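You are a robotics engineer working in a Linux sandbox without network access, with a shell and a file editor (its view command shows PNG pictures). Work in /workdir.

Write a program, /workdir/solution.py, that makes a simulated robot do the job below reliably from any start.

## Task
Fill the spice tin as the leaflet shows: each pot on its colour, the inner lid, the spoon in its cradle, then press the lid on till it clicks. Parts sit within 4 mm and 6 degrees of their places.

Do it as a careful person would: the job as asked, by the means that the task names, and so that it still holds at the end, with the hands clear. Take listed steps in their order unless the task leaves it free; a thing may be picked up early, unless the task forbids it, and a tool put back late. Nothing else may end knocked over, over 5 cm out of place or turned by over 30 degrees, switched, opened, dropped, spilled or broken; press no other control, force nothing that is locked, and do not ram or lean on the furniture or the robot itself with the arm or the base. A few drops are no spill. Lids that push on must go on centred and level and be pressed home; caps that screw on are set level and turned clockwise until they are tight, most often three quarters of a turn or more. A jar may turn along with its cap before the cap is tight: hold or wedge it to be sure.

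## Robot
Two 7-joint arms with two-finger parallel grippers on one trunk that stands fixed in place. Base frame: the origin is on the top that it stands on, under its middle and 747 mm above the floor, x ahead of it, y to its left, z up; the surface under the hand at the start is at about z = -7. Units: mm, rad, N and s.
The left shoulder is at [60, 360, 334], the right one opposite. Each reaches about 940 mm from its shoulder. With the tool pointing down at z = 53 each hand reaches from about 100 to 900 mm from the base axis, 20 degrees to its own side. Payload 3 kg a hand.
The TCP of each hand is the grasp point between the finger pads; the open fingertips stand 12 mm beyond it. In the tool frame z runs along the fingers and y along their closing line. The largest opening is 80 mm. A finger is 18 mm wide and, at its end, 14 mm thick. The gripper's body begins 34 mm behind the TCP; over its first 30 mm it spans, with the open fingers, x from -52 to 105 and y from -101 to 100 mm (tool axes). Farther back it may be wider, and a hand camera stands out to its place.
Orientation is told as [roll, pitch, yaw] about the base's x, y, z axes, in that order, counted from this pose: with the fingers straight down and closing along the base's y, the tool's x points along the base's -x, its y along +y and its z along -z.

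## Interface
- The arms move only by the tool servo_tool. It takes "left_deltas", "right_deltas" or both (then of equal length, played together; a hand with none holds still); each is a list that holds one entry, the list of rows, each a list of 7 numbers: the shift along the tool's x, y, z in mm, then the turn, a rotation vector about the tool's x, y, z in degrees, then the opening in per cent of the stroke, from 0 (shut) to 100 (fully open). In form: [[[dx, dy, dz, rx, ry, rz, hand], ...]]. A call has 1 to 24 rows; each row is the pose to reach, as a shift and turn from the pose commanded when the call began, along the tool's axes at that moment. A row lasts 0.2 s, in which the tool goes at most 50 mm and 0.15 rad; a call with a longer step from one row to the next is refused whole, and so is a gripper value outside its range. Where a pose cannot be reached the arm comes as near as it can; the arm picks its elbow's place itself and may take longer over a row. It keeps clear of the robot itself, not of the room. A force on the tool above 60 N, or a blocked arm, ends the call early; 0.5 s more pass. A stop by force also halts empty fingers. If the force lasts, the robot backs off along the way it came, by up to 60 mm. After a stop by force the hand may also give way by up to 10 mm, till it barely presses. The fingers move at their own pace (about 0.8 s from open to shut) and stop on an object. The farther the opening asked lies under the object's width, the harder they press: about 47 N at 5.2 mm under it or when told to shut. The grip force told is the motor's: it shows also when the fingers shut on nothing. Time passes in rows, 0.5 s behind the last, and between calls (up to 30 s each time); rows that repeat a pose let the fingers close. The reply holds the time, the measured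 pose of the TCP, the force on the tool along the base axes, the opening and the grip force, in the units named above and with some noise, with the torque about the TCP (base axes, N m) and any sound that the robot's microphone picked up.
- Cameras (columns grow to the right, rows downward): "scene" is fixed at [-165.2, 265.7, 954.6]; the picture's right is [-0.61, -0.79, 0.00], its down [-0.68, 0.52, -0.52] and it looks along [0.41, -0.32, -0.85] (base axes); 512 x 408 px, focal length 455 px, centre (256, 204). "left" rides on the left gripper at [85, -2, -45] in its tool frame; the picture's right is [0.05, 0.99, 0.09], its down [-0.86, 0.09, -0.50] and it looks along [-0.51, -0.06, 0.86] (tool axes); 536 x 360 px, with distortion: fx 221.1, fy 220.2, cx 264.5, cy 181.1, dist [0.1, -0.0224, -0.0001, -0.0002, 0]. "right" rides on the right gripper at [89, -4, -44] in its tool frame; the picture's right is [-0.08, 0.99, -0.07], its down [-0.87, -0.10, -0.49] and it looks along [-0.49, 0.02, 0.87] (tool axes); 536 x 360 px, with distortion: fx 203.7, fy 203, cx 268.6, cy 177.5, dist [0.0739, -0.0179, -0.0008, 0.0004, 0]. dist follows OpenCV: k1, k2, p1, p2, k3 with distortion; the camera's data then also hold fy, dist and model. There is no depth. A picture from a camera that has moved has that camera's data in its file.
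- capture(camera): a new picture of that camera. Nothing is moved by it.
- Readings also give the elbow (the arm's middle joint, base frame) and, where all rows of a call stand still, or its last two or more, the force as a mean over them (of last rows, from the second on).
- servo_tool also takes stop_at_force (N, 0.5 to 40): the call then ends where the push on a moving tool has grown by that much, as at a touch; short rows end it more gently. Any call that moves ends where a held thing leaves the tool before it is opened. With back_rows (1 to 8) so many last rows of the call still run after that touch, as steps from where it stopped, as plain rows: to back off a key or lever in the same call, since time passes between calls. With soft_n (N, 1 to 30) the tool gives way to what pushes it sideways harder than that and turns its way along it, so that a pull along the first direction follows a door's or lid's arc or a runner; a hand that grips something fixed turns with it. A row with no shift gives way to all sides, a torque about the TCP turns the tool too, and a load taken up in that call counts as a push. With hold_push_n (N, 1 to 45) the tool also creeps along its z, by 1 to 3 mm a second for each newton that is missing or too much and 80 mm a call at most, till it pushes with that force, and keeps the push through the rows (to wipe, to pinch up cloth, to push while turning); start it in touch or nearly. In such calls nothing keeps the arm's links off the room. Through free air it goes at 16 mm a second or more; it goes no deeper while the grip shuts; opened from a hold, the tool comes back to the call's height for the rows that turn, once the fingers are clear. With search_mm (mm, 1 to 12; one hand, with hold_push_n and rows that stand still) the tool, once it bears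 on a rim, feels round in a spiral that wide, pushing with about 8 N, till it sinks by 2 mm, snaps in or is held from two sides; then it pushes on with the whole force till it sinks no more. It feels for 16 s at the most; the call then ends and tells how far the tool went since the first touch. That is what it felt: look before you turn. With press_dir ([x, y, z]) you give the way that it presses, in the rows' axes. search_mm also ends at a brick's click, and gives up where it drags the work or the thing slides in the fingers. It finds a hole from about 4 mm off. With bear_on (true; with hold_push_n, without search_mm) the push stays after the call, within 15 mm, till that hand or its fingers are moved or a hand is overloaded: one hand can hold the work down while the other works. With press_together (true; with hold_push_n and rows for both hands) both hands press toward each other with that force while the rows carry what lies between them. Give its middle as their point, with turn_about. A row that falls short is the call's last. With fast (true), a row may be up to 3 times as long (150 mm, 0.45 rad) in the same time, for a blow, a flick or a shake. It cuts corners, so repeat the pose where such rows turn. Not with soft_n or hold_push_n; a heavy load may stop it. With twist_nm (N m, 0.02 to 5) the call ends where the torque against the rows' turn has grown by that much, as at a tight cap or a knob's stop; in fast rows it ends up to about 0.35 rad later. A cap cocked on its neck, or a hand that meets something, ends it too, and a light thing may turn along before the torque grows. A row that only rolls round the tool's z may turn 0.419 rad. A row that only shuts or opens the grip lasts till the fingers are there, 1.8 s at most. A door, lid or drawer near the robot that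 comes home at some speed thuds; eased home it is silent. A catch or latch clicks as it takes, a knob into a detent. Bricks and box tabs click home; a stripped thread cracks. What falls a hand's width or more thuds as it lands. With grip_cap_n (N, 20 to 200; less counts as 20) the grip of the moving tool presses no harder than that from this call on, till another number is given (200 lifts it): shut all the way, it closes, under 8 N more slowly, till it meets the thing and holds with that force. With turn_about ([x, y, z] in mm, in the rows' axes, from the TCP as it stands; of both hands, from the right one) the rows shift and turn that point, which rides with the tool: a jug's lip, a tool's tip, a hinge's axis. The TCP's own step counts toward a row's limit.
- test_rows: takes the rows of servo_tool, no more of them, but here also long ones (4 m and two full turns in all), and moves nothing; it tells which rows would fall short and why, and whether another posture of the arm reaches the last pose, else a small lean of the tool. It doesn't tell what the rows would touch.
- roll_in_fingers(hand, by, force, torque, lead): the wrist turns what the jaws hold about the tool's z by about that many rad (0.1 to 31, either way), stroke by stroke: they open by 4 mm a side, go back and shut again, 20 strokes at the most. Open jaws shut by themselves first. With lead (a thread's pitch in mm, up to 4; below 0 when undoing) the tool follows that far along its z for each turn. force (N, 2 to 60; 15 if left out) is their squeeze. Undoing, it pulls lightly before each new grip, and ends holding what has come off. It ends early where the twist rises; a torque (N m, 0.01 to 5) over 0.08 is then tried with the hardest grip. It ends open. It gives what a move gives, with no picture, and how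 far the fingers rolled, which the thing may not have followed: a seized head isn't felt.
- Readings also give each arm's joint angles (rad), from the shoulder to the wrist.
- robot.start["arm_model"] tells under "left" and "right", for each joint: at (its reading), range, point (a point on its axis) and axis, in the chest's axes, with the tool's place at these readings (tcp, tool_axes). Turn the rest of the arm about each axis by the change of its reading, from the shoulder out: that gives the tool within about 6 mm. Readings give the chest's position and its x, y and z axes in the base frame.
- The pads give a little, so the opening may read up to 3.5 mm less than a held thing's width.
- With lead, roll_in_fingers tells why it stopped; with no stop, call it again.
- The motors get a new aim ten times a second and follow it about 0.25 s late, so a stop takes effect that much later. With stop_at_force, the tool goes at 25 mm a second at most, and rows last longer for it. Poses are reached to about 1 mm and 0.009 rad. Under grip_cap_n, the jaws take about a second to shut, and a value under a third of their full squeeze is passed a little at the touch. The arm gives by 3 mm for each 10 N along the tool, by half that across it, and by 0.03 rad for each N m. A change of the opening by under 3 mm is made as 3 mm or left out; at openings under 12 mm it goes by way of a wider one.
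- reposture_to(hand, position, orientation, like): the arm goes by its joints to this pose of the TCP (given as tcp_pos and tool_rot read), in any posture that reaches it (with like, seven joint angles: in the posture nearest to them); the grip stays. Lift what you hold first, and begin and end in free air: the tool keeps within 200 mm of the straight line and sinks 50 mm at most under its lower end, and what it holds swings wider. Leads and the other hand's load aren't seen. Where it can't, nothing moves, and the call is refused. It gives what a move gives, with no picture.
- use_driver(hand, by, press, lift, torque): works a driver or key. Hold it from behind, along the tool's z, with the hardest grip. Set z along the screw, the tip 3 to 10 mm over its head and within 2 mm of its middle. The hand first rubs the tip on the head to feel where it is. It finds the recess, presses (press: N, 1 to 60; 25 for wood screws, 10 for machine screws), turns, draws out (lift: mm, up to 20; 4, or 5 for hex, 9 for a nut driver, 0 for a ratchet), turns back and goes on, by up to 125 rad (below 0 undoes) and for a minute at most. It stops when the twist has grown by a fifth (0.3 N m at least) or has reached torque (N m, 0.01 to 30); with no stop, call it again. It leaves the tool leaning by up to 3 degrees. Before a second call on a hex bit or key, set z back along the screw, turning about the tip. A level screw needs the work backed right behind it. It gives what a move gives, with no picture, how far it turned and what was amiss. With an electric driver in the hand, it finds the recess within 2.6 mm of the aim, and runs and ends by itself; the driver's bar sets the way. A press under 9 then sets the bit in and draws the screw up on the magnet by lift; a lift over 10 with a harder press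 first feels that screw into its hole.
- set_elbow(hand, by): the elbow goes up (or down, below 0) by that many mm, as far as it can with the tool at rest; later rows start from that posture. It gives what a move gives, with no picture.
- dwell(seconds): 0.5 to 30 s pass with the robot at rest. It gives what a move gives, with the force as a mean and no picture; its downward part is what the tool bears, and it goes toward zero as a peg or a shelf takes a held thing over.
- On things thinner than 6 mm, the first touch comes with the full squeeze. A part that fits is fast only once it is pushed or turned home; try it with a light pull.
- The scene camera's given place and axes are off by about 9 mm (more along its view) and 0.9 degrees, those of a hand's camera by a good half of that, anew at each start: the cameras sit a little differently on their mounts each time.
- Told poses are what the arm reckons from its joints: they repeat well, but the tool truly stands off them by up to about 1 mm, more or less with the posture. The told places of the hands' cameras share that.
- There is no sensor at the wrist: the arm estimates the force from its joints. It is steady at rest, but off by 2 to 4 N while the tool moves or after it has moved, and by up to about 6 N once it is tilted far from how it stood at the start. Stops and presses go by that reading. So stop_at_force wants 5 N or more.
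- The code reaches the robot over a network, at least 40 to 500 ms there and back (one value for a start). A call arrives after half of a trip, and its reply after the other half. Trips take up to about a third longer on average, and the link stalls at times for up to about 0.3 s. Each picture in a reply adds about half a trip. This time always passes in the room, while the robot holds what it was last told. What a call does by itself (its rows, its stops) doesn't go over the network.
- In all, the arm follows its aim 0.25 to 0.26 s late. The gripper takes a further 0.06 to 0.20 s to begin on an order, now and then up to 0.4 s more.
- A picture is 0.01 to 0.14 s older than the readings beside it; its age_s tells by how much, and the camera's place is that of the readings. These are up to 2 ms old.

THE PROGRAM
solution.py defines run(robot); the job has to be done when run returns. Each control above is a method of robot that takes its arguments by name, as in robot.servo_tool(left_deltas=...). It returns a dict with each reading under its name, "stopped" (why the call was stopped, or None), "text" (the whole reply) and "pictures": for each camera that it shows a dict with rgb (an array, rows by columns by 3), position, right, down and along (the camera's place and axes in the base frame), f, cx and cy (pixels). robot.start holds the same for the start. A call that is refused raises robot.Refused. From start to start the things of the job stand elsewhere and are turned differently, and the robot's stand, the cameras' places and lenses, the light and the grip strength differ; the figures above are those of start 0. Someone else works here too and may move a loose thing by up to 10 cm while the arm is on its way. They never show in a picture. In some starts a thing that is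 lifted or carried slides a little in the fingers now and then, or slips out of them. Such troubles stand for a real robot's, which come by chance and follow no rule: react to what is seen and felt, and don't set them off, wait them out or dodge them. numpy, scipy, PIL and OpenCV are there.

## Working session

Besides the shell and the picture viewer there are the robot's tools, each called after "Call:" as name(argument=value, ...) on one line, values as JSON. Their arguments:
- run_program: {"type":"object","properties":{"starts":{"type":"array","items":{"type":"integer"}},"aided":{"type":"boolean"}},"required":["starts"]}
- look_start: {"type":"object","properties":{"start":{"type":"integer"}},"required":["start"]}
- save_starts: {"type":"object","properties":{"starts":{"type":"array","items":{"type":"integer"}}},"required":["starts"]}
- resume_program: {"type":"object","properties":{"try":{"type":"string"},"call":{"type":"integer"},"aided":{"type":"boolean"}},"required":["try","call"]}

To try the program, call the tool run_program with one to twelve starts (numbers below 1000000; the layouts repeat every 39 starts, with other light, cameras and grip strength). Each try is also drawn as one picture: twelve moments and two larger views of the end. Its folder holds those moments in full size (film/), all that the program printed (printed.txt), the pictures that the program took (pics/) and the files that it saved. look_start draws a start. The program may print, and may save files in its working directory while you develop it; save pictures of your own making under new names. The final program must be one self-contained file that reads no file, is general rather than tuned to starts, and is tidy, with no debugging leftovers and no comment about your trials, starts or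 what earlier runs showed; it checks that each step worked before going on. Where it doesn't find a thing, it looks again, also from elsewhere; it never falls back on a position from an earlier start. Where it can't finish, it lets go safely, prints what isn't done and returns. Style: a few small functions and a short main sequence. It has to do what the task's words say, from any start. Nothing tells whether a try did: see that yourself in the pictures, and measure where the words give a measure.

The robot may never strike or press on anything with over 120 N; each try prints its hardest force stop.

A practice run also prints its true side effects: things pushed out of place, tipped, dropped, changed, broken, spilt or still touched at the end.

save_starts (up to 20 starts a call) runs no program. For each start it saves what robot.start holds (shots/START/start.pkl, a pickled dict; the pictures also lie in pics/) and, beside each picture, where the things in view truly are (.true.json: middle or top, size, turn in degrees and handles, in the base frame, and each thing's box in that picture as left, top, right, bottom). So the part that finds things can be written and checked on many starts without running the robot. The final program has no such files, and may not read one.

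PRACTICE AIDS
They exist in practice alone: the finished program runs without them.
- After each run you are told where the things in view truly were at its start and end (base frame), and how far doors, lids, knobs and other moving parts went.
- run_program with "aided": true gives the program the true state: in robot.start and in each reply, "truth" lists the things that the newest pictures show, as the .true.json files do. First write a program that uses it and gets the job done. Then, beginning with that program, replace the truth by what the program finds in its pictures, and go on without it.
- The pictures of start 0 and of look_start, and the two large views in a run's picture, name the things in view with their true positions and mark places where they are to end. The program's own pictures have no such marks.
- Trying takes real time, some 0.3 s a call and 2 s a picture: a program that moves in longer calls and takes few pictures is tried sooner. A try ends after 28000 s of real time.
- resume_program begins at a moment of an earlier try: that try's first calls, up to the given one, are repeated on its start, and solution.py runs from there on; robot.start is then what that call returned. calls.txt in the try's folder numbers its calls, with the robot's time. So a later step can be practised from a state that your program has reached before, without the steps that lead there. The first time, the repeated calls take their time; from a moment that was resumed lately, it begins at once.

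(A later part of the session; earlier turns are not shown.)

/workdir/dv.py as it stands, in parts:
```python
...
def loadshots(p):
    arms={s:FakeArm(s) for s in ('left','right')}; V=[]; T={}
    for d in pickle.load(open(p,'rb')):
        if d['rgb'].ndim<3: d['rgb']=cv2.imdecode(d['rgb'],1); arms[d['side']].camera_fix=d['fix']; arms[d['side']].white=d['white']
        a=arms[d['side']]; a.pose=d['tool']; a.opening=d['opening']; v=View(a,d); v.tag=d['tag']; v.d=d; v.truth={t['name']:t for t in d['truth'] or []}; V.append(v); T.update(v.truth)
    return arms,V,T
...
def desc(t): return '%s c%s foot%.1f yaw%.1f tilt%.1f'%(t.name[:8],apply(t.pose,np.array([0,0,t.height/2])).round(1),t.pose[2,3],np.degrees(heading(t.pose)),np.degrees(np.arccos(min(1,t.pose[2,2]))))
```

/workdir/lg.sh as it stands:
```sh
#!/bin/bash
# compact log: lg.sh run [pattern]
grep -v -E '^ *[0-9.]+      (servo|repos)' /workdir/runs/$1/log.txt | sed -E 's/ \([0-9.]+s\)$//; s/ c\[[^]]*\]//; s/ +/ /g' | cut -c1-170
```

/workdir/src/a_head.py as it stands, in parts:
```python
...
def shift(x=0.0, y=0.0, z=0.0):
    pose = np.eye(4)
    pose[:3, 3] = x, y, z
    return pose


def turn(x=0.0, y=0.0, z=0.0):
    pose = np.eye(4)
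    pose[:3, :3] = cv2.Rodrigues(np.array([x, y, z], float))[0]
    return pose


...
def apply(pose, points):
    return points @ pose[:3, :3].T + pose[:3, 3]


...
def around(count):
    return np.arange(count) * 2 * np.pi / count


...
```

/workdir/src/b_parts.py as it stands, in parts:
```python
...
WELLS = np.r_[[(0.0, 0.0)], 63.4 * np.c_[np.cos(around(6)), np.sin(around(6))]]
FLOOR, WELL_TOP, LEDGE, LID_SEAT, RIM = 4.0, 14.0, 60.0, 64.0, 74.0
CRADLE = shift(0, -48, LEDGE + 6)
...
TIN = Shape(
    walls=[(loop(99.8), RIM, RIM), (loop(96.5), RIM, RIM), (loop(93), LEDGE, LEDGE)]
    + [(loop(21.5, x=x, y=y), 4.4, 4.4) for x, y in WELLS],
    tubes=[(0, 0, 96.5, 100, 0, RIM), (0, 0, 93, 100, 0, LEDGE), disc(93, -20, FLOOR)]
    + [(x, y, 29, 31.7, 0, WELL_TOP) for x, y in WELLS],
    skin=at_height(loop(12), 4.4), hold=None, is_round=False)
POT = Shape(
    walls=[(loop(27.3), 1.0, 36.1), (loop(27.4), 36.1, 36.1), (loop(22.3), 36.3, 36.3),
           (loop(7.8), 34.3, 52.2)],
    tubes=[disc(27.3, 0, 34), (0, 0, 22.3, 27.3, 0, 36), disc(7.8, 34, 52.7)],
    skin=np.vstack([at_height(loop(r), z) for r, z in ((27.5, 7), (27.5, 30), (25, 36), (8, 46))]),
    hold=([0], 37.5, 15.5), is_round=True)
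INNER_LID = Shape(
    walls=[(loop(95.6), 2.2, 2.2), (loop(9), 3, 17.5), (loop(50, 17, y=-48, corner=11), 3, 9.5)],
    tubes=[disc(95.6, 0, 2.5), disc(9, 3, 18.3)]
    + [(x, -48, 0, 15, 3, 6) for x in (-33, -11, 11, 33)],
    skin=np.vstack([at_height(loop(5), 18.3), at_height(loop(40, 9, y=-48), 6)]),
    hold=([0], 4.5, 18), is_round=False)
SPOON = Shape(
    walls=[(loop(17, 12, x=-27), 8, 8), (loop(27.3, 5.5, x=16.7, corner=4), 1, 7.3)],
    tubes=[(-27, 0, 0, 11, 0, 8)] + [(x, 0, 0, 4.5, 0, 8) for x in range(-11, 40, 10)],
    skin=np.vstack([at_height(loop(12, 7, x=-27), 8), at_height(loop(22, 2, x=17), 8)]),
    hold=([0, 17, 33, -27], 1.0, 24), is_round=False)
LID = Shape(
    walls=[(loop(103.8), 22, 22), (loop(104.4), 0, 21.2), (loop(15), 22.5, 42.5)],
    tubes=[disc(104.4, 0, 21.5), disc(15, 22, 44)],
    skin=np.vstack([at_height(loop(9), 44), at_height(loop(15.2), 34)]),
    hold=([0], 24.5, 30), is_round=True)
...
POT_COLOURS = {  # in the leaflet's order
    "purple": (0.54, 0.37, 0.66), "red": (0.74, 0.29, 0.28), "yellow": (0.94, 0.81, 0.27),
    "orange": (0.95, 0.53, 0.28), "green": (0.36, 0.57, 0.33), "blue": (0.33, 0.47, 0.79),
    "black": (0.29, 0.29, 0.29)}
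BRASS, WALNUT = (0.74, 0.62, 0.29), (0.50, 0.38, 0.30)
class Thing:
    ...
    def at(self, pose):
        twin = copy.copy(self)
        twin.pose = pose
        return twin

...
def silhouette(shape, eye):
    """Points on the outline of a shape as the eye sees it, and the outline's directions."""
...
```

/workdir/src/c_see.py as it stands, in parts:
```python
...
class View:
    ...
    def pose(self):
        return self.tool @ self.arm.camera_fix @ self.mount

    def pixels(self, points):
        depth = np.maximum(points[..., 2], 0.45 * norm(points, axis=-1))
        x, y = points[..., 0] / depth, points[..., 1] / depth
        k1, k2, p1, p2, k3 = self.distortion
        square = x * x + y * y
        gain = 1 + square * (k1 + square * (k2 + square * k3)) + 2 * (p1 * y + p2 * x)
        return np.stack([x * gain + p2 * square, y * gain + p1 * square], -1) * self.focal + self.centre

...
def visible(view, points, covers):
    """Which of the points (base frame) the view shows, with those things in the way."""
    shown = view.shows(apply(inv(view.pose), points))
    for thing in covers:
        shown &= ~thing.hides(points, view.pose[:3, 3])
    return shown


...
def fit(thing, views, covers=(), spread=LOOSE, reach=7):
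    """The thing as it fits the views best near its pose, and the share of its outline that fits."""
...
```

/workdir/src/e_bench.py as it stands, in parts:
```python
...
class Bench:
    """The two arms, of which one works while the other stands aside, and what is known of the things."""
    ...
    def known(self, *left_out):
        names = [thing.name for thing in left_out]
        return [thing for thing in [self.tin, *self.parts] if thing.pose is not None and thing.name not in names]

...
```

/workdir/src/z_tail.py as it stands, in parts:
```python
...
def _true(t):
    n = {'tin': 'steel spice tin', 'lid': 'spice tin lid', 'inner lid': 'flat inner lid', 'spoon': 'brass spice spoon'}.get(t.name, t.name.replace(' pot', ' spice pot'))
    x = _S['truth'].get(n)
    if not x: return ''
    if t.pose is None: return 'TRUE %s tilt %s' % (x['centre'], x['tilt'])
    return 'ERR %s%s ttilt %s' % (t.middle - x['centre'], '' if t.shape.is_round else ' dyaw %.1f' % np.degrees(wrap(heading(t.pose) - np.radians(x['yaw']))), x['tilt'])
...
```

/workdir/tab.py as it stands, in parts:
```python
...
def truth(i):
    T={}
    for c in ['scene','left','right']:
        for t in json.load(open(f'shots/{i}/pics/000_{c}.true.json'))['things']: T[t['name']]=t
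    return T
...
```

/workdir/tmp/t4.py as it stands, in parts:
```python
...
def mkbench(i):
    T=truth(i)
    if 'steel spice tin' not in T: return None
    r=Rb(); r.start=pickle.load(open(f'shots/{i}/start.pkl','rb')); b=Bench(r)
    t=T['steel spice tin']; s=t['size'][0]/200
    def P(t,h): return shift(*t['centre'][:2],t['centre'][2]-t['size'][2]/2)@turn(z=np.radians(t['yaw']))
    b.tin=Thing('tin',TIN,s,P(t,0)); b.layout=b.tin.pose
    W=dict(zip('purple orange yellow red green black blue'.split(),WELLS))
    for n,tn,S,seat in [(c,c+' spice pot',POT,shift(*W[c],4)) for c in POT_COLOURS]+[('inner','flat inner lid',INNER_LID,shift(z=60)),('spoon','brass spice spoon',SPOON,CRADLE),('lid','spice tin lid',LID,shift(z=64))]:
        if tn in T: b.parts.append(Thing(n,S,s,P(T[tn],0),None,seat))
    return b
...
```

```bash
cd /workdir; ./lg.sh 010_start21 | grep -v -E 'seated\? False' | sed 's/ttilt/tt/' ; head -32 runs/010_start0/log.txt | cut -c1-150 | tail -16
```

```text
 44.2 measure s1.024 sc0.86 tin yaw29.4 tilt0.0 ERR [ 0.1 -0.4 -0.7] dyaw 120.4 tt 0
 77.9 measure s1.021 sc0.88 tin yaw29.4 tilt0.0 ERR [ 0.1 -0.6 -0.1] dyaw 120.4 tt 0
 77.9 FOUND
 found tin yaw-90.6 tilt0.0 ERR [ 0.1 -0.6 -0.1] dyaw 0.4 tt 0
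 found purple pot yaw0.0 tilt0.3 ERR [ 0.5 -0.9 -0.4] tt 0
 found red pot yaw0.0 tilt1.2 ERR [-0.5 -0.2 -0.2] tt 0
 found yellow pot yaw0.0 tilt1.9 ERR [ 0.9 -1.1 0.6] tt 0
 found orange pot yaw0.0 tilt0.9 ERR [ 0.7 -0.8 -0.2] tt 0
 found green pot yaw0.0 tilt0.8 ERR [ 0.9 -0.2 -0.2] tt 0
 found blue pot yaw0.0 tilt1.3 ERR [ 0.1 -1. -0.7] tt 0
 found black pot yaw0.0 tilt0.8 ERR [ 0.9 -1.3 0.1] tt 0
 found inner lid yaw-156.8 tilt0.4 ERR [ 0.2 -0.7 0.5] dyaw 0.2 tt 0
 found spoon yaw-92.4 tilt8.6 ERR [-0.5 -1.6 -0.6] dyaw -1.4 tt 0
 found lid yaw0.0 tilt3.4 ERR [-0.7 -0.7 -2.5] tt 5
 77.9 PUT purple pot
 107.6 track #16 ok sc0.72 mm0.20 purple pot yaw0.0 tilt0.3 ERR [ 0.6 -0.5 0.1] tt 0
 113.5 track #17 ok sc0.70 mm0.20 purple pot yaw0.0 tilt0.5 ERR [ 0.7 -0.8 -0.8] tt 0
 121.4 track #18 ok sc0.85 mm0.00 tin yaw-90.6 tilt0.0 ERR [ 0.4 -0.5 -0.1] dyaw 0.4 tt 0
 121.4 track held #18 ok sc0.68 mm-1.00 purple pot yaw-0.8 tilt0.4 ERR [ 0.3 -1. -0.1] tt 1
 128.3 lower ok dz 0.2
 131.3 track #19 ok sc0.81 mm0.00 tin yaw-90.6 tilt0.0 ERR [ 0.3 -0.7 -0.1] dyaw 0.4 tt 0
 131.3 track #19 ok sc0.68 mm0.22 purple pot yaw-0.8 tilt1.1 ERR [-0.2 -0.1 0.4] tt 0
 131.3 seated? True [0.8 1.1]
 131.3 PUT red pot
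 141.7 track #20 ok sc0.87 mm0.00 tin yaw-90.7 tilt0.0 ERR [ 0.3 -0.5 -0.1] dyaw 0.3 tt 0
 144.2 track #21 ok sc0.76 mm0.17 red pot yaw0.0 tilt0.5 ERR [-0.4 -0.2 0.2] tt 0
 149.3 track #22 ok sc0.77 mm0.34 red pot yaw-0.0 tilt0.2 ERR [-0.5 -0.4 0.3] tt 0
 158.5 track #23 ok sc0.79 mm0.00 tin yaw-90.6 tilt0.0 ERR [ 0.2 -0.4 -0.1] dyaw 0.4 tt 0
 158.5 track held #23 ok sc0.69 mm-1.00 red pot yaw-15.5 tilt0.7 ERR [ 0.4 -0.6 0.1] tt 0
 165.5 lower ok dz 0.2
 168.5 track #24 ok sc0.77 mm0.00 tin yaw-90.6 tilt0.0 ERR [ 0.3 -0.3 -0.1] dyaw 0.4 tt 0
 168.5 track #24 ok sc0.79 mm0.32 red pot yaw-15.5 tilt0.4 ERR [ 0.2 -0.8 0.9] tt 0
 168.5 seated? True [1. 0.4]
 168.5 PUT yellow pot
 172.5 track #25 ok sc0.83 mm0.16 yellow pot yaw0.0 tilt0.9 ERR [ 0.2 -0.6 0.6] tt 0
 178.8 track #26 ok sc0.78 mm0.27 yellow pot yaw0.0 tilt0.8 ERR [ 0.4 -0.5 0. ] tt 0
 189.1 track #27 ok sc0.75 mm0.00 tin yaw-90.5 tilt0.0 ERR [ 0.7 -0.2 -0.1] dyaw 0.5 tt 0
 189.1 track held #27 ok sc0.79 mm-1.00 yellow pot yaw104.5 tilt0.4 ERR [ 0.1 -0.4 0.8] tt 1
 195.5 lower ok dz 0.9
 198.4 track #28 ok sc0.79 mm0.00 tin yaw-90.5 tilt0.0 ERR [ 0.6 -0.2 -0.1] dyaw 0.5 tt 0
 198.4 track #28 ok sc0.72 mm0.25 yellow pot yaw104.3 tilt1.6 ERR [ 1.3 -0.2 1.4] tt 0
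 198.4 seated? True [1.6 1.6]
 198.4 PUT orange pot
 202.1 track #29 ok sc0.79 mm0.18 orange pot yaw0.0 tilt0.6 ERR [ 0.2 -0.6 0.4] tt 0
 207.2 track #30 ok sc0.81 mm0.26 orange pot yaw0.0 tilt0.3 ERR [ 0.5 -0.2 0. ] tt 0
 216.3 track #31 ok sc0.72 mm0.00 tin yaw-90.6 tilt0.0 ERR [ 0.5 -0.5 -0.1] dyaw 0.4 tt 0
 216.3 track held #31 ok sc0.65 mm-1.00 orange pot yaw-0.1 tilt0.6 ERR [ 0.8 -0. -0.4] tt 0
 223.0 lower ok dz 0.1
 225.9 track #32 ok sc0.68 mm0.00 tin yaw-90.6 tilt0.0 ERR [ 0.4 -0.7 -0.1] dyaw 0.4 tt 0
 225.9 track #32 ok sc0.74 mm0.21 orange pot yaw-0.2 tilt1.5 ERR [ 0.1 -0.2 0.2] tt 0
 225.9 seated? True [0.9 1.5]
 225.9 PUT green pot
 229.2 track #33 ok sc0.74 mm0.36 green pot yaw-0.0 tilt0.5 ERR [ 0.6 -0.2 0.5] tt 0
 234.3 track #34 ok sc0.71 mm0.36 green pot yaw-0.0 tilt0.5 ERR [ 0.6 0.4 -0.1] tt 0
 243.8 track #35 ok sc0.71 mm0.00 tin yaw-90.6 tilt0.0 ERR [-0. -0.4 -0.1] dyaw 0.4 tt 0
 243.8 track held #35 ok sc0.72 mm-1.00 green pot yaw-0.8 tilt0.6 ERR [ 0.5 -0.3 -0.1] tt 1
 251.5 lower ok dz -0.2
 254.6 track #36 ok sc0.73 mm0.00 tin yaw-90.6 tilt0.0 ERR [ 0.2 -0.2 -0.1] dyaw 0.4 tt 0
 254.6 track #36 LOST sc0.45 mm-1.00 green pot yaw-0.8 tilt0.3 ERR [ 0.9 -0.4 -0.1] tt 0
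 256.6 track #37 ok sc0.63 mm0.19 green pot yaw-0.8 tilt5.2 ERR [ 0.7 -1.4 1.1] tt 0
 258.9 track #38 ok sc0.55 mm0.47 green pot yaw-1.0 tilt11.6 ERR [ 1. -4.1 -0.5] tt 0
 263.9 track #39 LOST sc0.46 mm-1.00 green pot yaw-1.0 tilt11.6 ERR [ 1. -4.1 -0.5] tt 0
 263.9 TROUBLE the way to the green pot has changed
 265.4 track #40 LOST sc0.49 mm-1.00 green pot yaw-1.0 tilt11.6 ERR [ 1. -4.1 -0.5] tt 0
 267.3 track #41 ok sc0.62 mm0.22 green pot yaw-1.1 tilt7.4 ERR [-0.2 -2.4 4.3] tt 0
 267.3 track #41 ok sc0.79 mm0.00 tin yaw-90.6 tilt0.0 ERR [-0.2 -0.5 -0.1] dyaw 0.4 tt 0
 269.6 track #42 LOST sc0.45 mm-1.00 green pot yaw-1.1 tilt7.4 ERR [-0.2 -2.4 4.3] tt 0
 269.6 TROUBLE the green pot has moved
 270.9 track #43 ok sc0.56 mm0.50 green pot yaw-1.1 tilt2.9 ERR [ 0.6 -2.3 4.1] tt 0
 270.9 track #43 ok sc0.73 mm0.00 tin yaw-90.6 tilt0.0 ERR [ 0.2 -0.2 -0.1] dyaw 0.4 tt 0
 273.2 track #44 LOST sc0.48 mm-1.00 green pot yaw-1.1 tilt2.9 ERR [ 0.6 -2.3 4.1] tt 0
 273.2 TROUBLE the green pot has moved
 274.5 track #45 ok sc0.69 mm0.33 green pot yaw-1.1 tilt0.9 ERR [ 0.3 -0.5 0.6] tt 0
 274.5 track #45 ok sc0.73 mm0.00 tin yaw-90.6 tilt0.0 ERR [ 0. -0.2 -0.1] dyaw 0.4 tt 0
 274.5 seated? True [0.7 0.9]
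 274.5 seated? True [0.7 0.9]
 274.5 PUT blue pot
 278.0 track #46 ok sc0.77 mm0.30 blue pot yaw0.0 tilt0.8 ERR [-0.8 -0.6 -0.3] tt 0
 283.2 track #47 ok sc0.73 mm0.36 blue pot yaw0.0 tilt0.3 ERR [-0.5 -0.7 0.5] tt 0
 291.7 track #48 ok sc0.73 mm0.00 tin yaw-90.6 tilt0.0 ERR [ 0. -0.3 -0.1] dyaw 0.4 tt 0
 291.7 track held #48 ok sc0.74 mm-1.00 blue pot yaw14.3 tilt0.4 ERR [-0.4 -0.3 0.5] tt 0
 298.3 lower ok dz 0.3
 301.3 track #49 ok sc0.74 mm0.00 tin yaw-90.6 tilt0.0 ERR [ 0. -0.5 -0.1] dyaw 0.4 tt 0
 301.3 track #49 ok sc0.68 mm0.47 blue pot yaw14.2 tilt1.3 ERR [-0.4 -0.4 0.9] tt 0
 301.3 seated? True [0.8 1.3]
 301.3 PUT black pot
 306.2 track #50 ok sc0.71 mm0.20 black pot yaw0.0 tilt0.7 ERR [ 0.6 -0.7 0.6] tt 0
 311.8 track #51 ok sc0.67 mm0.29 black pot yaw0.0 tilt0.5 ERR [ 0.6 -0.5 0.1] tt 0
 321.1 track #52 ok sc0.63 mm0.00 tin yaw-90.7 tilt0.0 ERR [ 0.1 -0.4 -0.1] dyaw 0.3 tt 0
 321.1 track held #52 ok sc0.63 mm-1.00 black pot yaw-0.6 tilt0.4 ERR [ 0.5 -0.1 0.3] tt 1
 327.6 lower ok dz 0.9
 330.6 track #53 ok sc0.67 mm0.00 tin yaw-90.8 tilt0.0 ERR [ 0.3 -0.2 -0.1] dyaw 0.2 tt 0
 330.6 track #53 ok sc0.60 mm0.07 black pot yaw-0.7 tilt8.8 ERR [ 2.7 -1.8 -0.3] tt 0
 332.9 track #54 LOST sc0.50 mm-1.00 black pot yaw-0.7 tilt8.8 ERR [ 2.7 -1.8 -0.3] tt 0
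 332.9 TROUBLE the black pot has moved
 334.2 track #55 LOST sc0.47 mm-1.00 black pot yaw-0.7 tilt8.8 ERR [ 2.7 -1.8 -0.3] tt 0
 338.6 track #56 ok sc0.53 mm0.17 black pot yaw-0.7 tilt5.6 ERR [-0.4 -2.3 5.5] tt 0
 338.6 track #56 ok sc0.79 mm0.00 tin yaw-90.7 tilt0.0 ERR [ 0.1 -0.7 -0.1] dyaw 0.3 tt 0
 343.4 track #57 ok sc0.61 mm0.12 black pot yaw-0.7 tilt1.9 ERR [ 1. -1.2 2.2] tt 0
 348.3 track #58 ok sc0.68 mm0.25 black pot yaw-0.7 tilt0.3 ERR [ 0.8 -0.8 0.9] tt 0
 356.0 track #59 ok sc0.67 mm0.00 tin yaw-90.8 tilt0.0 ERR [ 0.1 -0.1 -0.1] dyaw 0.2 tt 0
 356.0 track held #59 ok sc0.64 mm-1.00 black pot yaw-0.7 tilt1.1 ERR [-0.1 0.1 -0.2] tt 1
 362.4 lower ok dz 0.2
 365.5 track #60 ok sc0.65 mm0.00 tin yaw-90.7 tilt0.0 ERR [ 0. -0.3 -0.1] dyaw 0.3 tt 0
 365.5 track #60 ok sc0.53 mm0.07 black pot yaw-0.7 tilt8.8 ERR [ 3.5 -1.1 0.2] tt 0
 367.9 track #61 LOST sc0.47 mm-1.00 black pot yaw-0.7 tilt8.8 ERR [ 3.5 -1.1 0.2] tt 0
 367.9 TROUBLE the black pot has moved
 369.2 track #62 LOST sc0.45 mm-1.00 black pot yaw-0.7 tilt8.8 ERR [ 3.5 -1.1 0.2] tt 0
 373.5 track #63 ok sc0.66 mm0.16 black pot yaw-0.8 tilt5.3 ERR [ 1. -1. 1.5] tt 0
 373.5 track #63 ok sc0.79 mm0.00 tin yaw-90.7 tilt0.0 ERR [ 0.1 -0.7 -0.1] dyaw 0.3 tt 0
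 378.3 track #64 ok sc0.57 mm0.11 black pot yaw-0.8 tilt1.1 ERR [ 1.3 -0.6 1.6] tt 0
 383.2 track #65 ok sc0.63 mm0.24 black pot yaw-0.8 tilt0.4 ERR [ 1.5 -0.2 0.9] tt 0
 390.8 track #66 ok sc0.66 mm0.00 tin yaw-90.7 tilt0.0 ERR [ 0.3 -0.2 -0.1] dyaw 0.3 tt 0
 390.8 track held #66 ok sc0.65 mm-1.00 black pot yaw-0.6 tilt1.5 ERR [ 0.1 0.1 -0.4] tt 1
 397.2 lower ok dz 0.2
 400.4 track #67 ok sc0.66 mm0.00 tin yaw-90.7 tilt0.0 ERR [ 0.2 -0.3 -0.1] dyaw 0.3 tt 0
 400.4 track #67 ok sc0.71 mm0.15 black pot yaw-0.6 tilt0.5 ERR [ 1.2 -0.1 1.2] tt 0
 400.4 seated? True [1.2 0.5]
 400.4 PUT inner lid
 405.0 track #68 ok sc0.75 mm0.00 tin yaw-90.7 tilt0.0 ERR [-0.1 -0.4 -0.1] dyaw 0.3 tt 0
 407.3 track #69 ok sc0.79 mm0.19 inner lid yaw-156.4 tilt0.4 ERR [ 0.5 1. -0. ] dyaw 0.6 tt 0
 413.9 track #70 ok sc0.79 mm0.20 inner lid yaw-155.8 tilt0.5 ERR [0.3 1.2 0.5] dyaw 1.2 tt 0
 423.1 track held #71 ok sc0.76 mm-1.00 inner lid yaw-91.1 tilt0.5 ERR [-0.4 0.2 0.7] dyaw 0.9 tt 0
 428.8 lower ok dz 0.4
 431.8 track #72 ok sc0.88 mm0.00 tin yaw-90.7 tilt0.0 ERR [ 0.1 -0. -0.1] dyaw 0.3 tt 0
 431.8 track #72 ok sc0.79 mm0.09 inner lid yaw-91.0 tilt0.1 ERR [-1.5 0.5 -0.9] dyaw 0.0 tt 0
 431.8 seated? True [1. 0.4]
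 431.8 PUT spoon
 431.8 STOPOVER [ 226.9 -311.9 8.1]
 443.2 track #73 ok sc0.74 mm0.00 tin yaw-91.4 tilt0.0 ERR [ 0.1 -0.7 -0.1] dyaw -0.4 tt 0
 443.2 test left hand would fall short: row 9, 10, 11, 12, 13, 14, 15 (row 9: the arm would meet the other arm; short by 4.0 mm and 0.017 rad; another posture of the arm 
 443.2 test left hand would fall short: row 6, 7, 8, 9, 10, 11, 12, 13, 14, 15 (row 6: the arm would meet the other arm; short by 2.0 mm and 0.227 rad; no clear posture r
 443.2 TROUBLE the left arm can't move the spoon
 444.7 track #74 ok sc0.56 mm0.09 spoon yaw-92.1 tilt12.3 ERR [-1. -3.4 -3.1] dyaw -1.1 tt 0
 444.7 track #74 ok sc0.76 mm0.00 tin yaw-91.4 tilt0.0 ERR [ 0. -0.6 -0.1] dyaw -0.4 tt 0
 444.7 STOPOVER [ 226.9 -311.9 8.1]
 444.7 test left hand would fall short: row 8, 9, 10, 11, 12, 13, 14, 15 (row 8: the arm would meet the other arm; short by 17.0 mm and 0.0 rad; another posture of the ar
 444.7 test left hand would fall short: row 6, 7, 8, 9, 10, 11, 12, 13, 14, 15 (row 6: the arm would meet the other arm; short by 2.0 mm and 0.297 rad; no clear posture r
 444.7 TROUBLE the left arm can't move the spoon
 446.3 track #75 ok sc0.61 mm0.11 spoon yaw-92.3 tilt14.0 ERR [-1.5 -4.8 -5.5] dyaw -1.3 tt 0
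 446.3 track #75 ok sc0.75 mm0.00 tin yaw-91.4 tilt0.0 ERR [ 0.1 -0.6 -0.1] dyaw -0.4 tt 0
 446.3 STOPOVER [ 226.9 -311.9 8.1]
 446.3 test left hand would fall short: row 8, 9, 10, 11, 12, 13, 14, 15 (row 8: the arm would meet the other arm; short by 17.0 mm and 0.0 rad; another posture of the ar
 446.3 test left hand would fall short: row 6, 7, 8, 9, 10, 11, 12, 13, 14, 15 (row 6: the arm would meet the other arm; short by 2.0 mm and 0.314 rad; no clear posture r
 446.3 TROUBLE the left arm can't move the spoon
 448.0 track #76 ok sc0.69 mm0.10 spoon yaw-92.6 tilt16.0 ERR [-2. -6.2 -7.3] dyaw -1.6 tt 0
 448.0 track #76 ok sc0.79 mm0.00 tin yaw-91.4 tilt0.0 ERR [ 0.1 -1.2 -0.1] dyaw -0.4 tt 0
 448.0 STOPOVER [ 226.9 -311.9 8.1]
 448.0 test left hand would fall short: row 8, 9, 10, 11, 12, 13, 14, 15 (row 8: the arm would meet the other arm; short by 19.0 mm and 0.0 rad; another posture of the ar
 448.0 test left hand would fall short: row 6, 7, 8, 9, 10, 11, 12, 13, 14, 15 (row 6: the arm would meet the other arm; short by 2.0 mm and 0.314 rad; no clear posture r
 448.0 TROUBLE the left arm can't move the spoon
 449.7 track #77 ok sc0.65 mm0.10 spoon yaw-92.5 tilt17.8 ERR [-2.7 -6.1 -9.2] dyaw -1.5 tt 0
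 449.7 track #77 ok sc0.76 mm0.00 tin yaw-91.4 tilt0.0 ERR [-0.3 -0.6 -0.1] dyaw -0.4 tt 0
 449.7 STOPOVER [ 226.9 -311.9 8.1]
 449.7 test left hand would fall short: row 8, 9, 10, 11, 12, 13, 14, 15 (row 8: the arm would meet the other arm; short by 14.0 mm and 0.0 rad; another posture of the ar
 449.7 test left hand would fall short: row 6, 7, 8, 9, 10, 11, 12, 13, 14, 15 (row 6: the arm would meet the other arm; short by 2.0 mm and 0.314 rad; no clear posture r
 449.7 TROUBLE the left arm can't move the spoon
 451.4 track #78 ok sc0.68 mm0.12 spoon yaw-92.6 tilt19.1 ERR [ -2.6 -7.1 -10.2] dyaw -1.6 tt 0
 451.4 track #78 ok sc0.79 mm0.00 tin yaw-91.4 tilt0.0 ERR [-0.2 -1.2 -0.1] dyaw -0.4 tt 0
 451.4 STOPOVER [ 226.9 -311.9 8.1]
 451.4 test left hand would fall short: row 8, 9, 10, 11, 12, 13, 14, 15 (row 8: the arm would meet the other arm; short by 21.0 mm and 0.0 rad; another posture of the ar
 451.4 test left hand would fall short: row 6, 7, 8, 9, 10, 11, 12, 13, 14, 15 (row 6: the arm would meet the other arm; short by 2.0 mm and 0.314 rad; no clear posture r
 451.4 TROUBLE the left arm can't move the spoon
 453.2 track #79 ok sc0.66 mm0.09 spoon yaw-92.6 tilt20.2 ERR [ -2.7 -7. -11.3] dyaw -1.6 tt 0
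 453.2 track #79 ok sc0.78 mm0.00 tin yaw-91.5 tilt0.0 ERR [-0. -1.1 -0.1] dyaw -0.5 tt 0
 453.2 STOPOVER [ 226.9 -311.9 8.1]
 453.2 test left hand would fall short: row 5, 6, 7, 8, 9 (row 5: joint 7 at its end (1 is at the shoulder); short by 2.0 mm and 0.244 rad; another posture of the arm rea
 453.2 TROUBLE the left arm can't move the spoon
 454.9 track #80 ok sc0.62 mm0.11 spoon yaw-92.9 tilt21.5 ERR [ -2.9 -7.3 -11.9] dyaw -1.9 tt 0
 454.9 track #80 ok sc0.83 mm0.00 tin yaw-91.4 tilt0.0 ERR [-0.2 -1. -0.1] dyaw -0.4 tt 0
 454.9 TROUBLE the spoon is out of reach
 462.6 TROUBLE the spoon is not in place (the spoon is out of reach)
 462.6 END cpu 49.931019203
  54.9      servo r [305.5 -68.7 190.1] rot [  0.  20. 151.] F [-0.9  0.6  0.6] w 80.0 q [ 0.3 -0.3  0.7  2.8 -0.3  0.6 -1.4] 
  58.3      servo r [331.1 -53.6 190.1] rot [-0. 20. 91.] F [ 0.2  1.4 -1.1] w 80.0 q [ 0.2 -0.1  0.7  2.5 -0.2  1.  -0.5] 
  61.7      servo r [354.8 -67.3 189.9] rot [ 0. 20. 31.] F [ 0.5  1.2 -0.9] w 80.0 q [0.1 0.  0.6 2.4 0.1 1.1 0.2] 
  63.1      servo r [355.1 -66.8 320.2] rot [ 0. 20. 31.] F [0.2 1.9 0.3] w 80.0 q [ 0.1 -0.2  0.6  2.3  0.2  1.4  0.1] 
  67.9      repos r [ 233.4 -882.1  320.3] rot [  0.   0. -72.] F [1.5 2.6 1.2] w 80.0 q [ 0.5 -0.1 -1.8  2.1 -0.1  1.   0.1] 
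  72.0      repos l [301.5 -83.  319.9] rot [  -0.   20. -179.] F [-0.6  1.8  1.7] w 80.0 q [ 0.9 -0.2  0.2  2.3 -0.4  0.9 -1.7] 
  73.3      servo l [302.  -82.8 189.9] rot [   0.   20. -178.] F [0.7 1.4 1.9] w 80.0 q [ 0.9  0.1  0.2  2.4 -0.6  0.6 -1.5] 
  76.7      servo l [ 323.7 -110.4  190.3] rot [   0.   20. -103.] F [0.  0.7 1.1] w 80.0 q [ 1.   0.3  0.2  2.  -0.3  1.1 -0.5] 
  80.1      servo l [ 352.  -101.8  190.2] rot [ -0.  20. -44.] F [-0.6  1.8 -0.4] w 80.0 q [0.9 0.4 0.1 1.9 0.  1.2 0.2] 
  80.1   measure s1.083 sc0.87 tin c[331.1 -81.9  44.6] yaw32.2 tilt0.0 ERR [0.1 0.1 0.6] dyaw 120.2 ttilt 0 (0.7s)
  80.1 Traceback (most recent call last):
  File "solution.py", line 1078, in run
    try: _run(_Spy(robot))
         ~~~~^^^^^^^^^^^^^
  File "solution.py", line 1006, in run
    find_everything(bench)
```

```bash
cd /workdir && cat >> dv.py <<'E'
SH={'tin':TIN,'inner lid':INNER_LID,'spoon':SPOON,'lid':LID}
TN={'tin':'steel spice tin','lid':'spice tin lid','inner lid':'flat inner lid','spoon':'brass spice spoon'}
def world(v):
    """bench-like state as it was when the picture was taken"""
    d=v.d; v.arm.camera_fix=d['fix']; v.arm.white=d['white']
    b=Bench.__new__(Bench); W=dict(zip('purple orange yellow red green black blue'.split(),WELLS))
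    col={'tin':None,'inner lid':POT_COLOURS['black'],'spoon':BRASS,'lid':WALNUT}; st={'tin':None,'inner lid':shift(z=LEDGE),'spoon':CRADLE,'lid':shift(z=LID_SEAT)}
    for c in W: col[c+' pot']=POT_COLOURS[c]; st[c+' pot']=shift(*W[c],FLOOR)
    b.T={n:Thing(n,SH.get(n,POT),d['scale'],p,col[n],st[n]) for n,p in d['things'].items()}
    b.tin=b.T['tin']; b.parts=[t for n,t in b.T.items() if n!='tin']; b.seated=[b.T[n] for n in d['seated']]; b.layout=d['layout']
    b.arm=v.arm; v.arm.look=lambda:v; v.arm.load=None; b.failures=Counter()
    return b
def tru(v,n): return v.truth.get(TN.get(n,n.replace(' pot',' spice pot')))
def crop(v,t,covers,size=360,marks=True):
    u=v.pixels(apply(inv(v.pose),t.corners)); c=(u.min(0)+u.max(0))/2; h=(u.max(0)-u.min(0)).max()*.62; k=size/(2*h)
    img=cv2.warpAffine(np.uint8(np.clip(v.rgb[...,::-1]/255,0,1)**.7*255),np.array([[k,0,-k*(c[0]-h)],[0,k,-k*(c[1]-h)]]),(size,size),flags=cv2.INTER_CUBIC)
    P=apply(t.frame,silhouette(t.shape,apply(inv(t.frame),v.pose[:3,3]))[0]); P=P[visible(v,P,[t,*covers])]
    for p in (v.pixels(apply(inv(v.pose),P))-c+h)*k if marks else []: cv2.circle(img,(int(p[0]*16),int(p[1]*16)),16,(0,255,0),-1,cv2.LINE_AA,4)
    return img
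def sheet(tiles,n,f='/workdir/tmp/a.png'):
    tiles=list(tiles)
    while len(tiles)%n: tiles.append(0*tiles[0])
    cv2.imwrite(f,np.vstack([np.hstack(tiles[k:k+n]) for k in range(0,len(tiles),n)]))
E
cat > tmp/t7.py <<'E'
import sys; sys.path.insert(0,'/workdir')
from dv import *
arms,V,T=loadshots('runs/010_start21/shots.pkl'); tiles=[]
for i,n in [(36,'green pot'),(37,'green pot'),(39,'green pot'),(49,'blue pot'),(53,'black pot'),(56,'black pot'),(60,'black pot'),(67,'black pot'),(74,'spoon'),(7,'spoon')]:
    v=V[i]; b=world(V[max(i,16)]); p=b.T[n]; cov=b.known(p); t=tru(v,n)
    p0=p.at(shift(*t['centre'][:2],t['centre'][2]-p.height/2)@turn(z=np.radians(t['yaw'])))
    q,s=fit(p0,[v],cov,(2,2,0,0,0,.03),3); q2,s2=fit(p0,[v],cov); q3,s3=fit(p0,[v],cov,(5,5,5,0,0,.1))
    alt=[round(fit(p0.at(p0.pose@shift(z=5)@turn(.19*np.cos(a),.19*np.sin(a))),[v],cov,(2,2,0,0,0,0),3)[1],2) for a in around(4)]
    print(i,t['centre'],desc(q),round(s,2),'|',q3.middle,round(s3,2),'|',desc(q2),round(s2,2),np.array(alt)); tiles.append(crop(v,q,cov))
sheet(tiles,5)
E
python3 tmp/t7.py
```

```text
36 [299.0, -27.0, 39.0] green po c[299.7 -27.2  39. ] foot12.1 yaw-99.0 tilt0.0 0.65 | [299.7  -27.86  40.22] 0.66 | green po c[300.5 -30.3  39.2] foot12.6 yaw-99.0 tilt8.4 0.51 [0.25 0.35 0.23 0.18]
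37 [299.0, -27.0, 39.0] green po c[299.5 -27.5  39. ] foot12.1 yaw-99.0 tilt0.0 0.66 | [298.23 -29.9   46.03] 0.49 | green po c[299.6 -28.7  41. ] foot14.2 yaw-99.0 tilt6.3 0.67 [0.28 0.38 0.3  0.26]
39 [299.0, -27.0, 39.0] green po c[299.7 -27.2  39. ] foot12.1 yaw-99.0 tilt0.0 0.71 | [299.66 -27.44  39.32] 0.72 | green po c[299.7 -27.5  39.4] foot12.4 yaw-99.0 tilt0.3 0.72 [0.26 0.4  0.23 0.29]
49 [243.0, -124.0, 39.0] blue pot c[ 242.6 -124.1   39. ] foot12.1 yaw172.0 tilt0.0 0.62 | [ 242.38 -124.4    40.22] 0.66 | blue pot c[ 242.8 -124.1   39.5] foot12.6 yaw172.0 tilt1.6 0.65 [0.2  0.22 0.46 0.21]
53 [243.0, -59.0, 39.0] black po c[243.2 -59.1  39. ] foot12.1 yaw155.0 tilt0.0 0.74 | [243.65 -59.42  40.11] 0.74 | black po c[245.4 -60.8  38.7] foot12.0 yaw155.0 tilt8.5 0.59 [0.24 0.24 0.27 0.34]
56 [243.0, -59.0, 39.0] black po c[243.1 -59.6  39. ] foot12.1 yaw155.0 tilt0.0 0.57 | [243.14 -59.43  38.15] 0.57 | black po c[242.5 -59.9  40.4] foot13.5 yaw155.0 tilt2.8 0.67 [0.31 0.3  0.33 0.27]
60 [243.0, -60.0, 39.0] black po c[243.5 -59.8  39. ] foot12.1 yaw154.0 tilt0.0 0.69 | [243.8  -60.03  39.67] 0.69 | black po c[244.  -60.4  40.1] foot13.2 yaw154.0 tilt1.3 0.68 [0.24 0.23 0.27 0.33]
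67 [243.0, -59.0, 39.0] black po c[243.7 -58.8  39. ] foot12.1 yaw155.0 tilt0.0 0.63 | [244.27 -59.08  40.31] 0.66 | black po c[244.4 -59.4  40.4] foot13.5 yaw155.0 tilt1.0 0.61 [0.2  0.24 0.26 0.31]
74 [217.0, -290.0, 19.0] spoon c[ 216.4 -289.8   19. ] foot14.9 yaw-91.1 tilt0.0 0.56 | [ 215.81 -291.62   16.46] 0.6 | spoon c[ 215.7 -291.6   16.5] foot12.4 yaw-91.3 tilt2.2 0.61 [0.4  0.28 0.5  0.43]
7 [217.0, -290.0, 19.0] spoon c[ 217.6 -289.9   19. ] foot14.9 yaw-90.9 tilt0.0 0.55 | [ 216.57 -290.41   16.42] 0.58 | spoon c[ 215.  -290.7   17.1] foot13.0 yaw-93.7 tilt2.9 0.56 [0.46 0.41 0.57 0.58]
```

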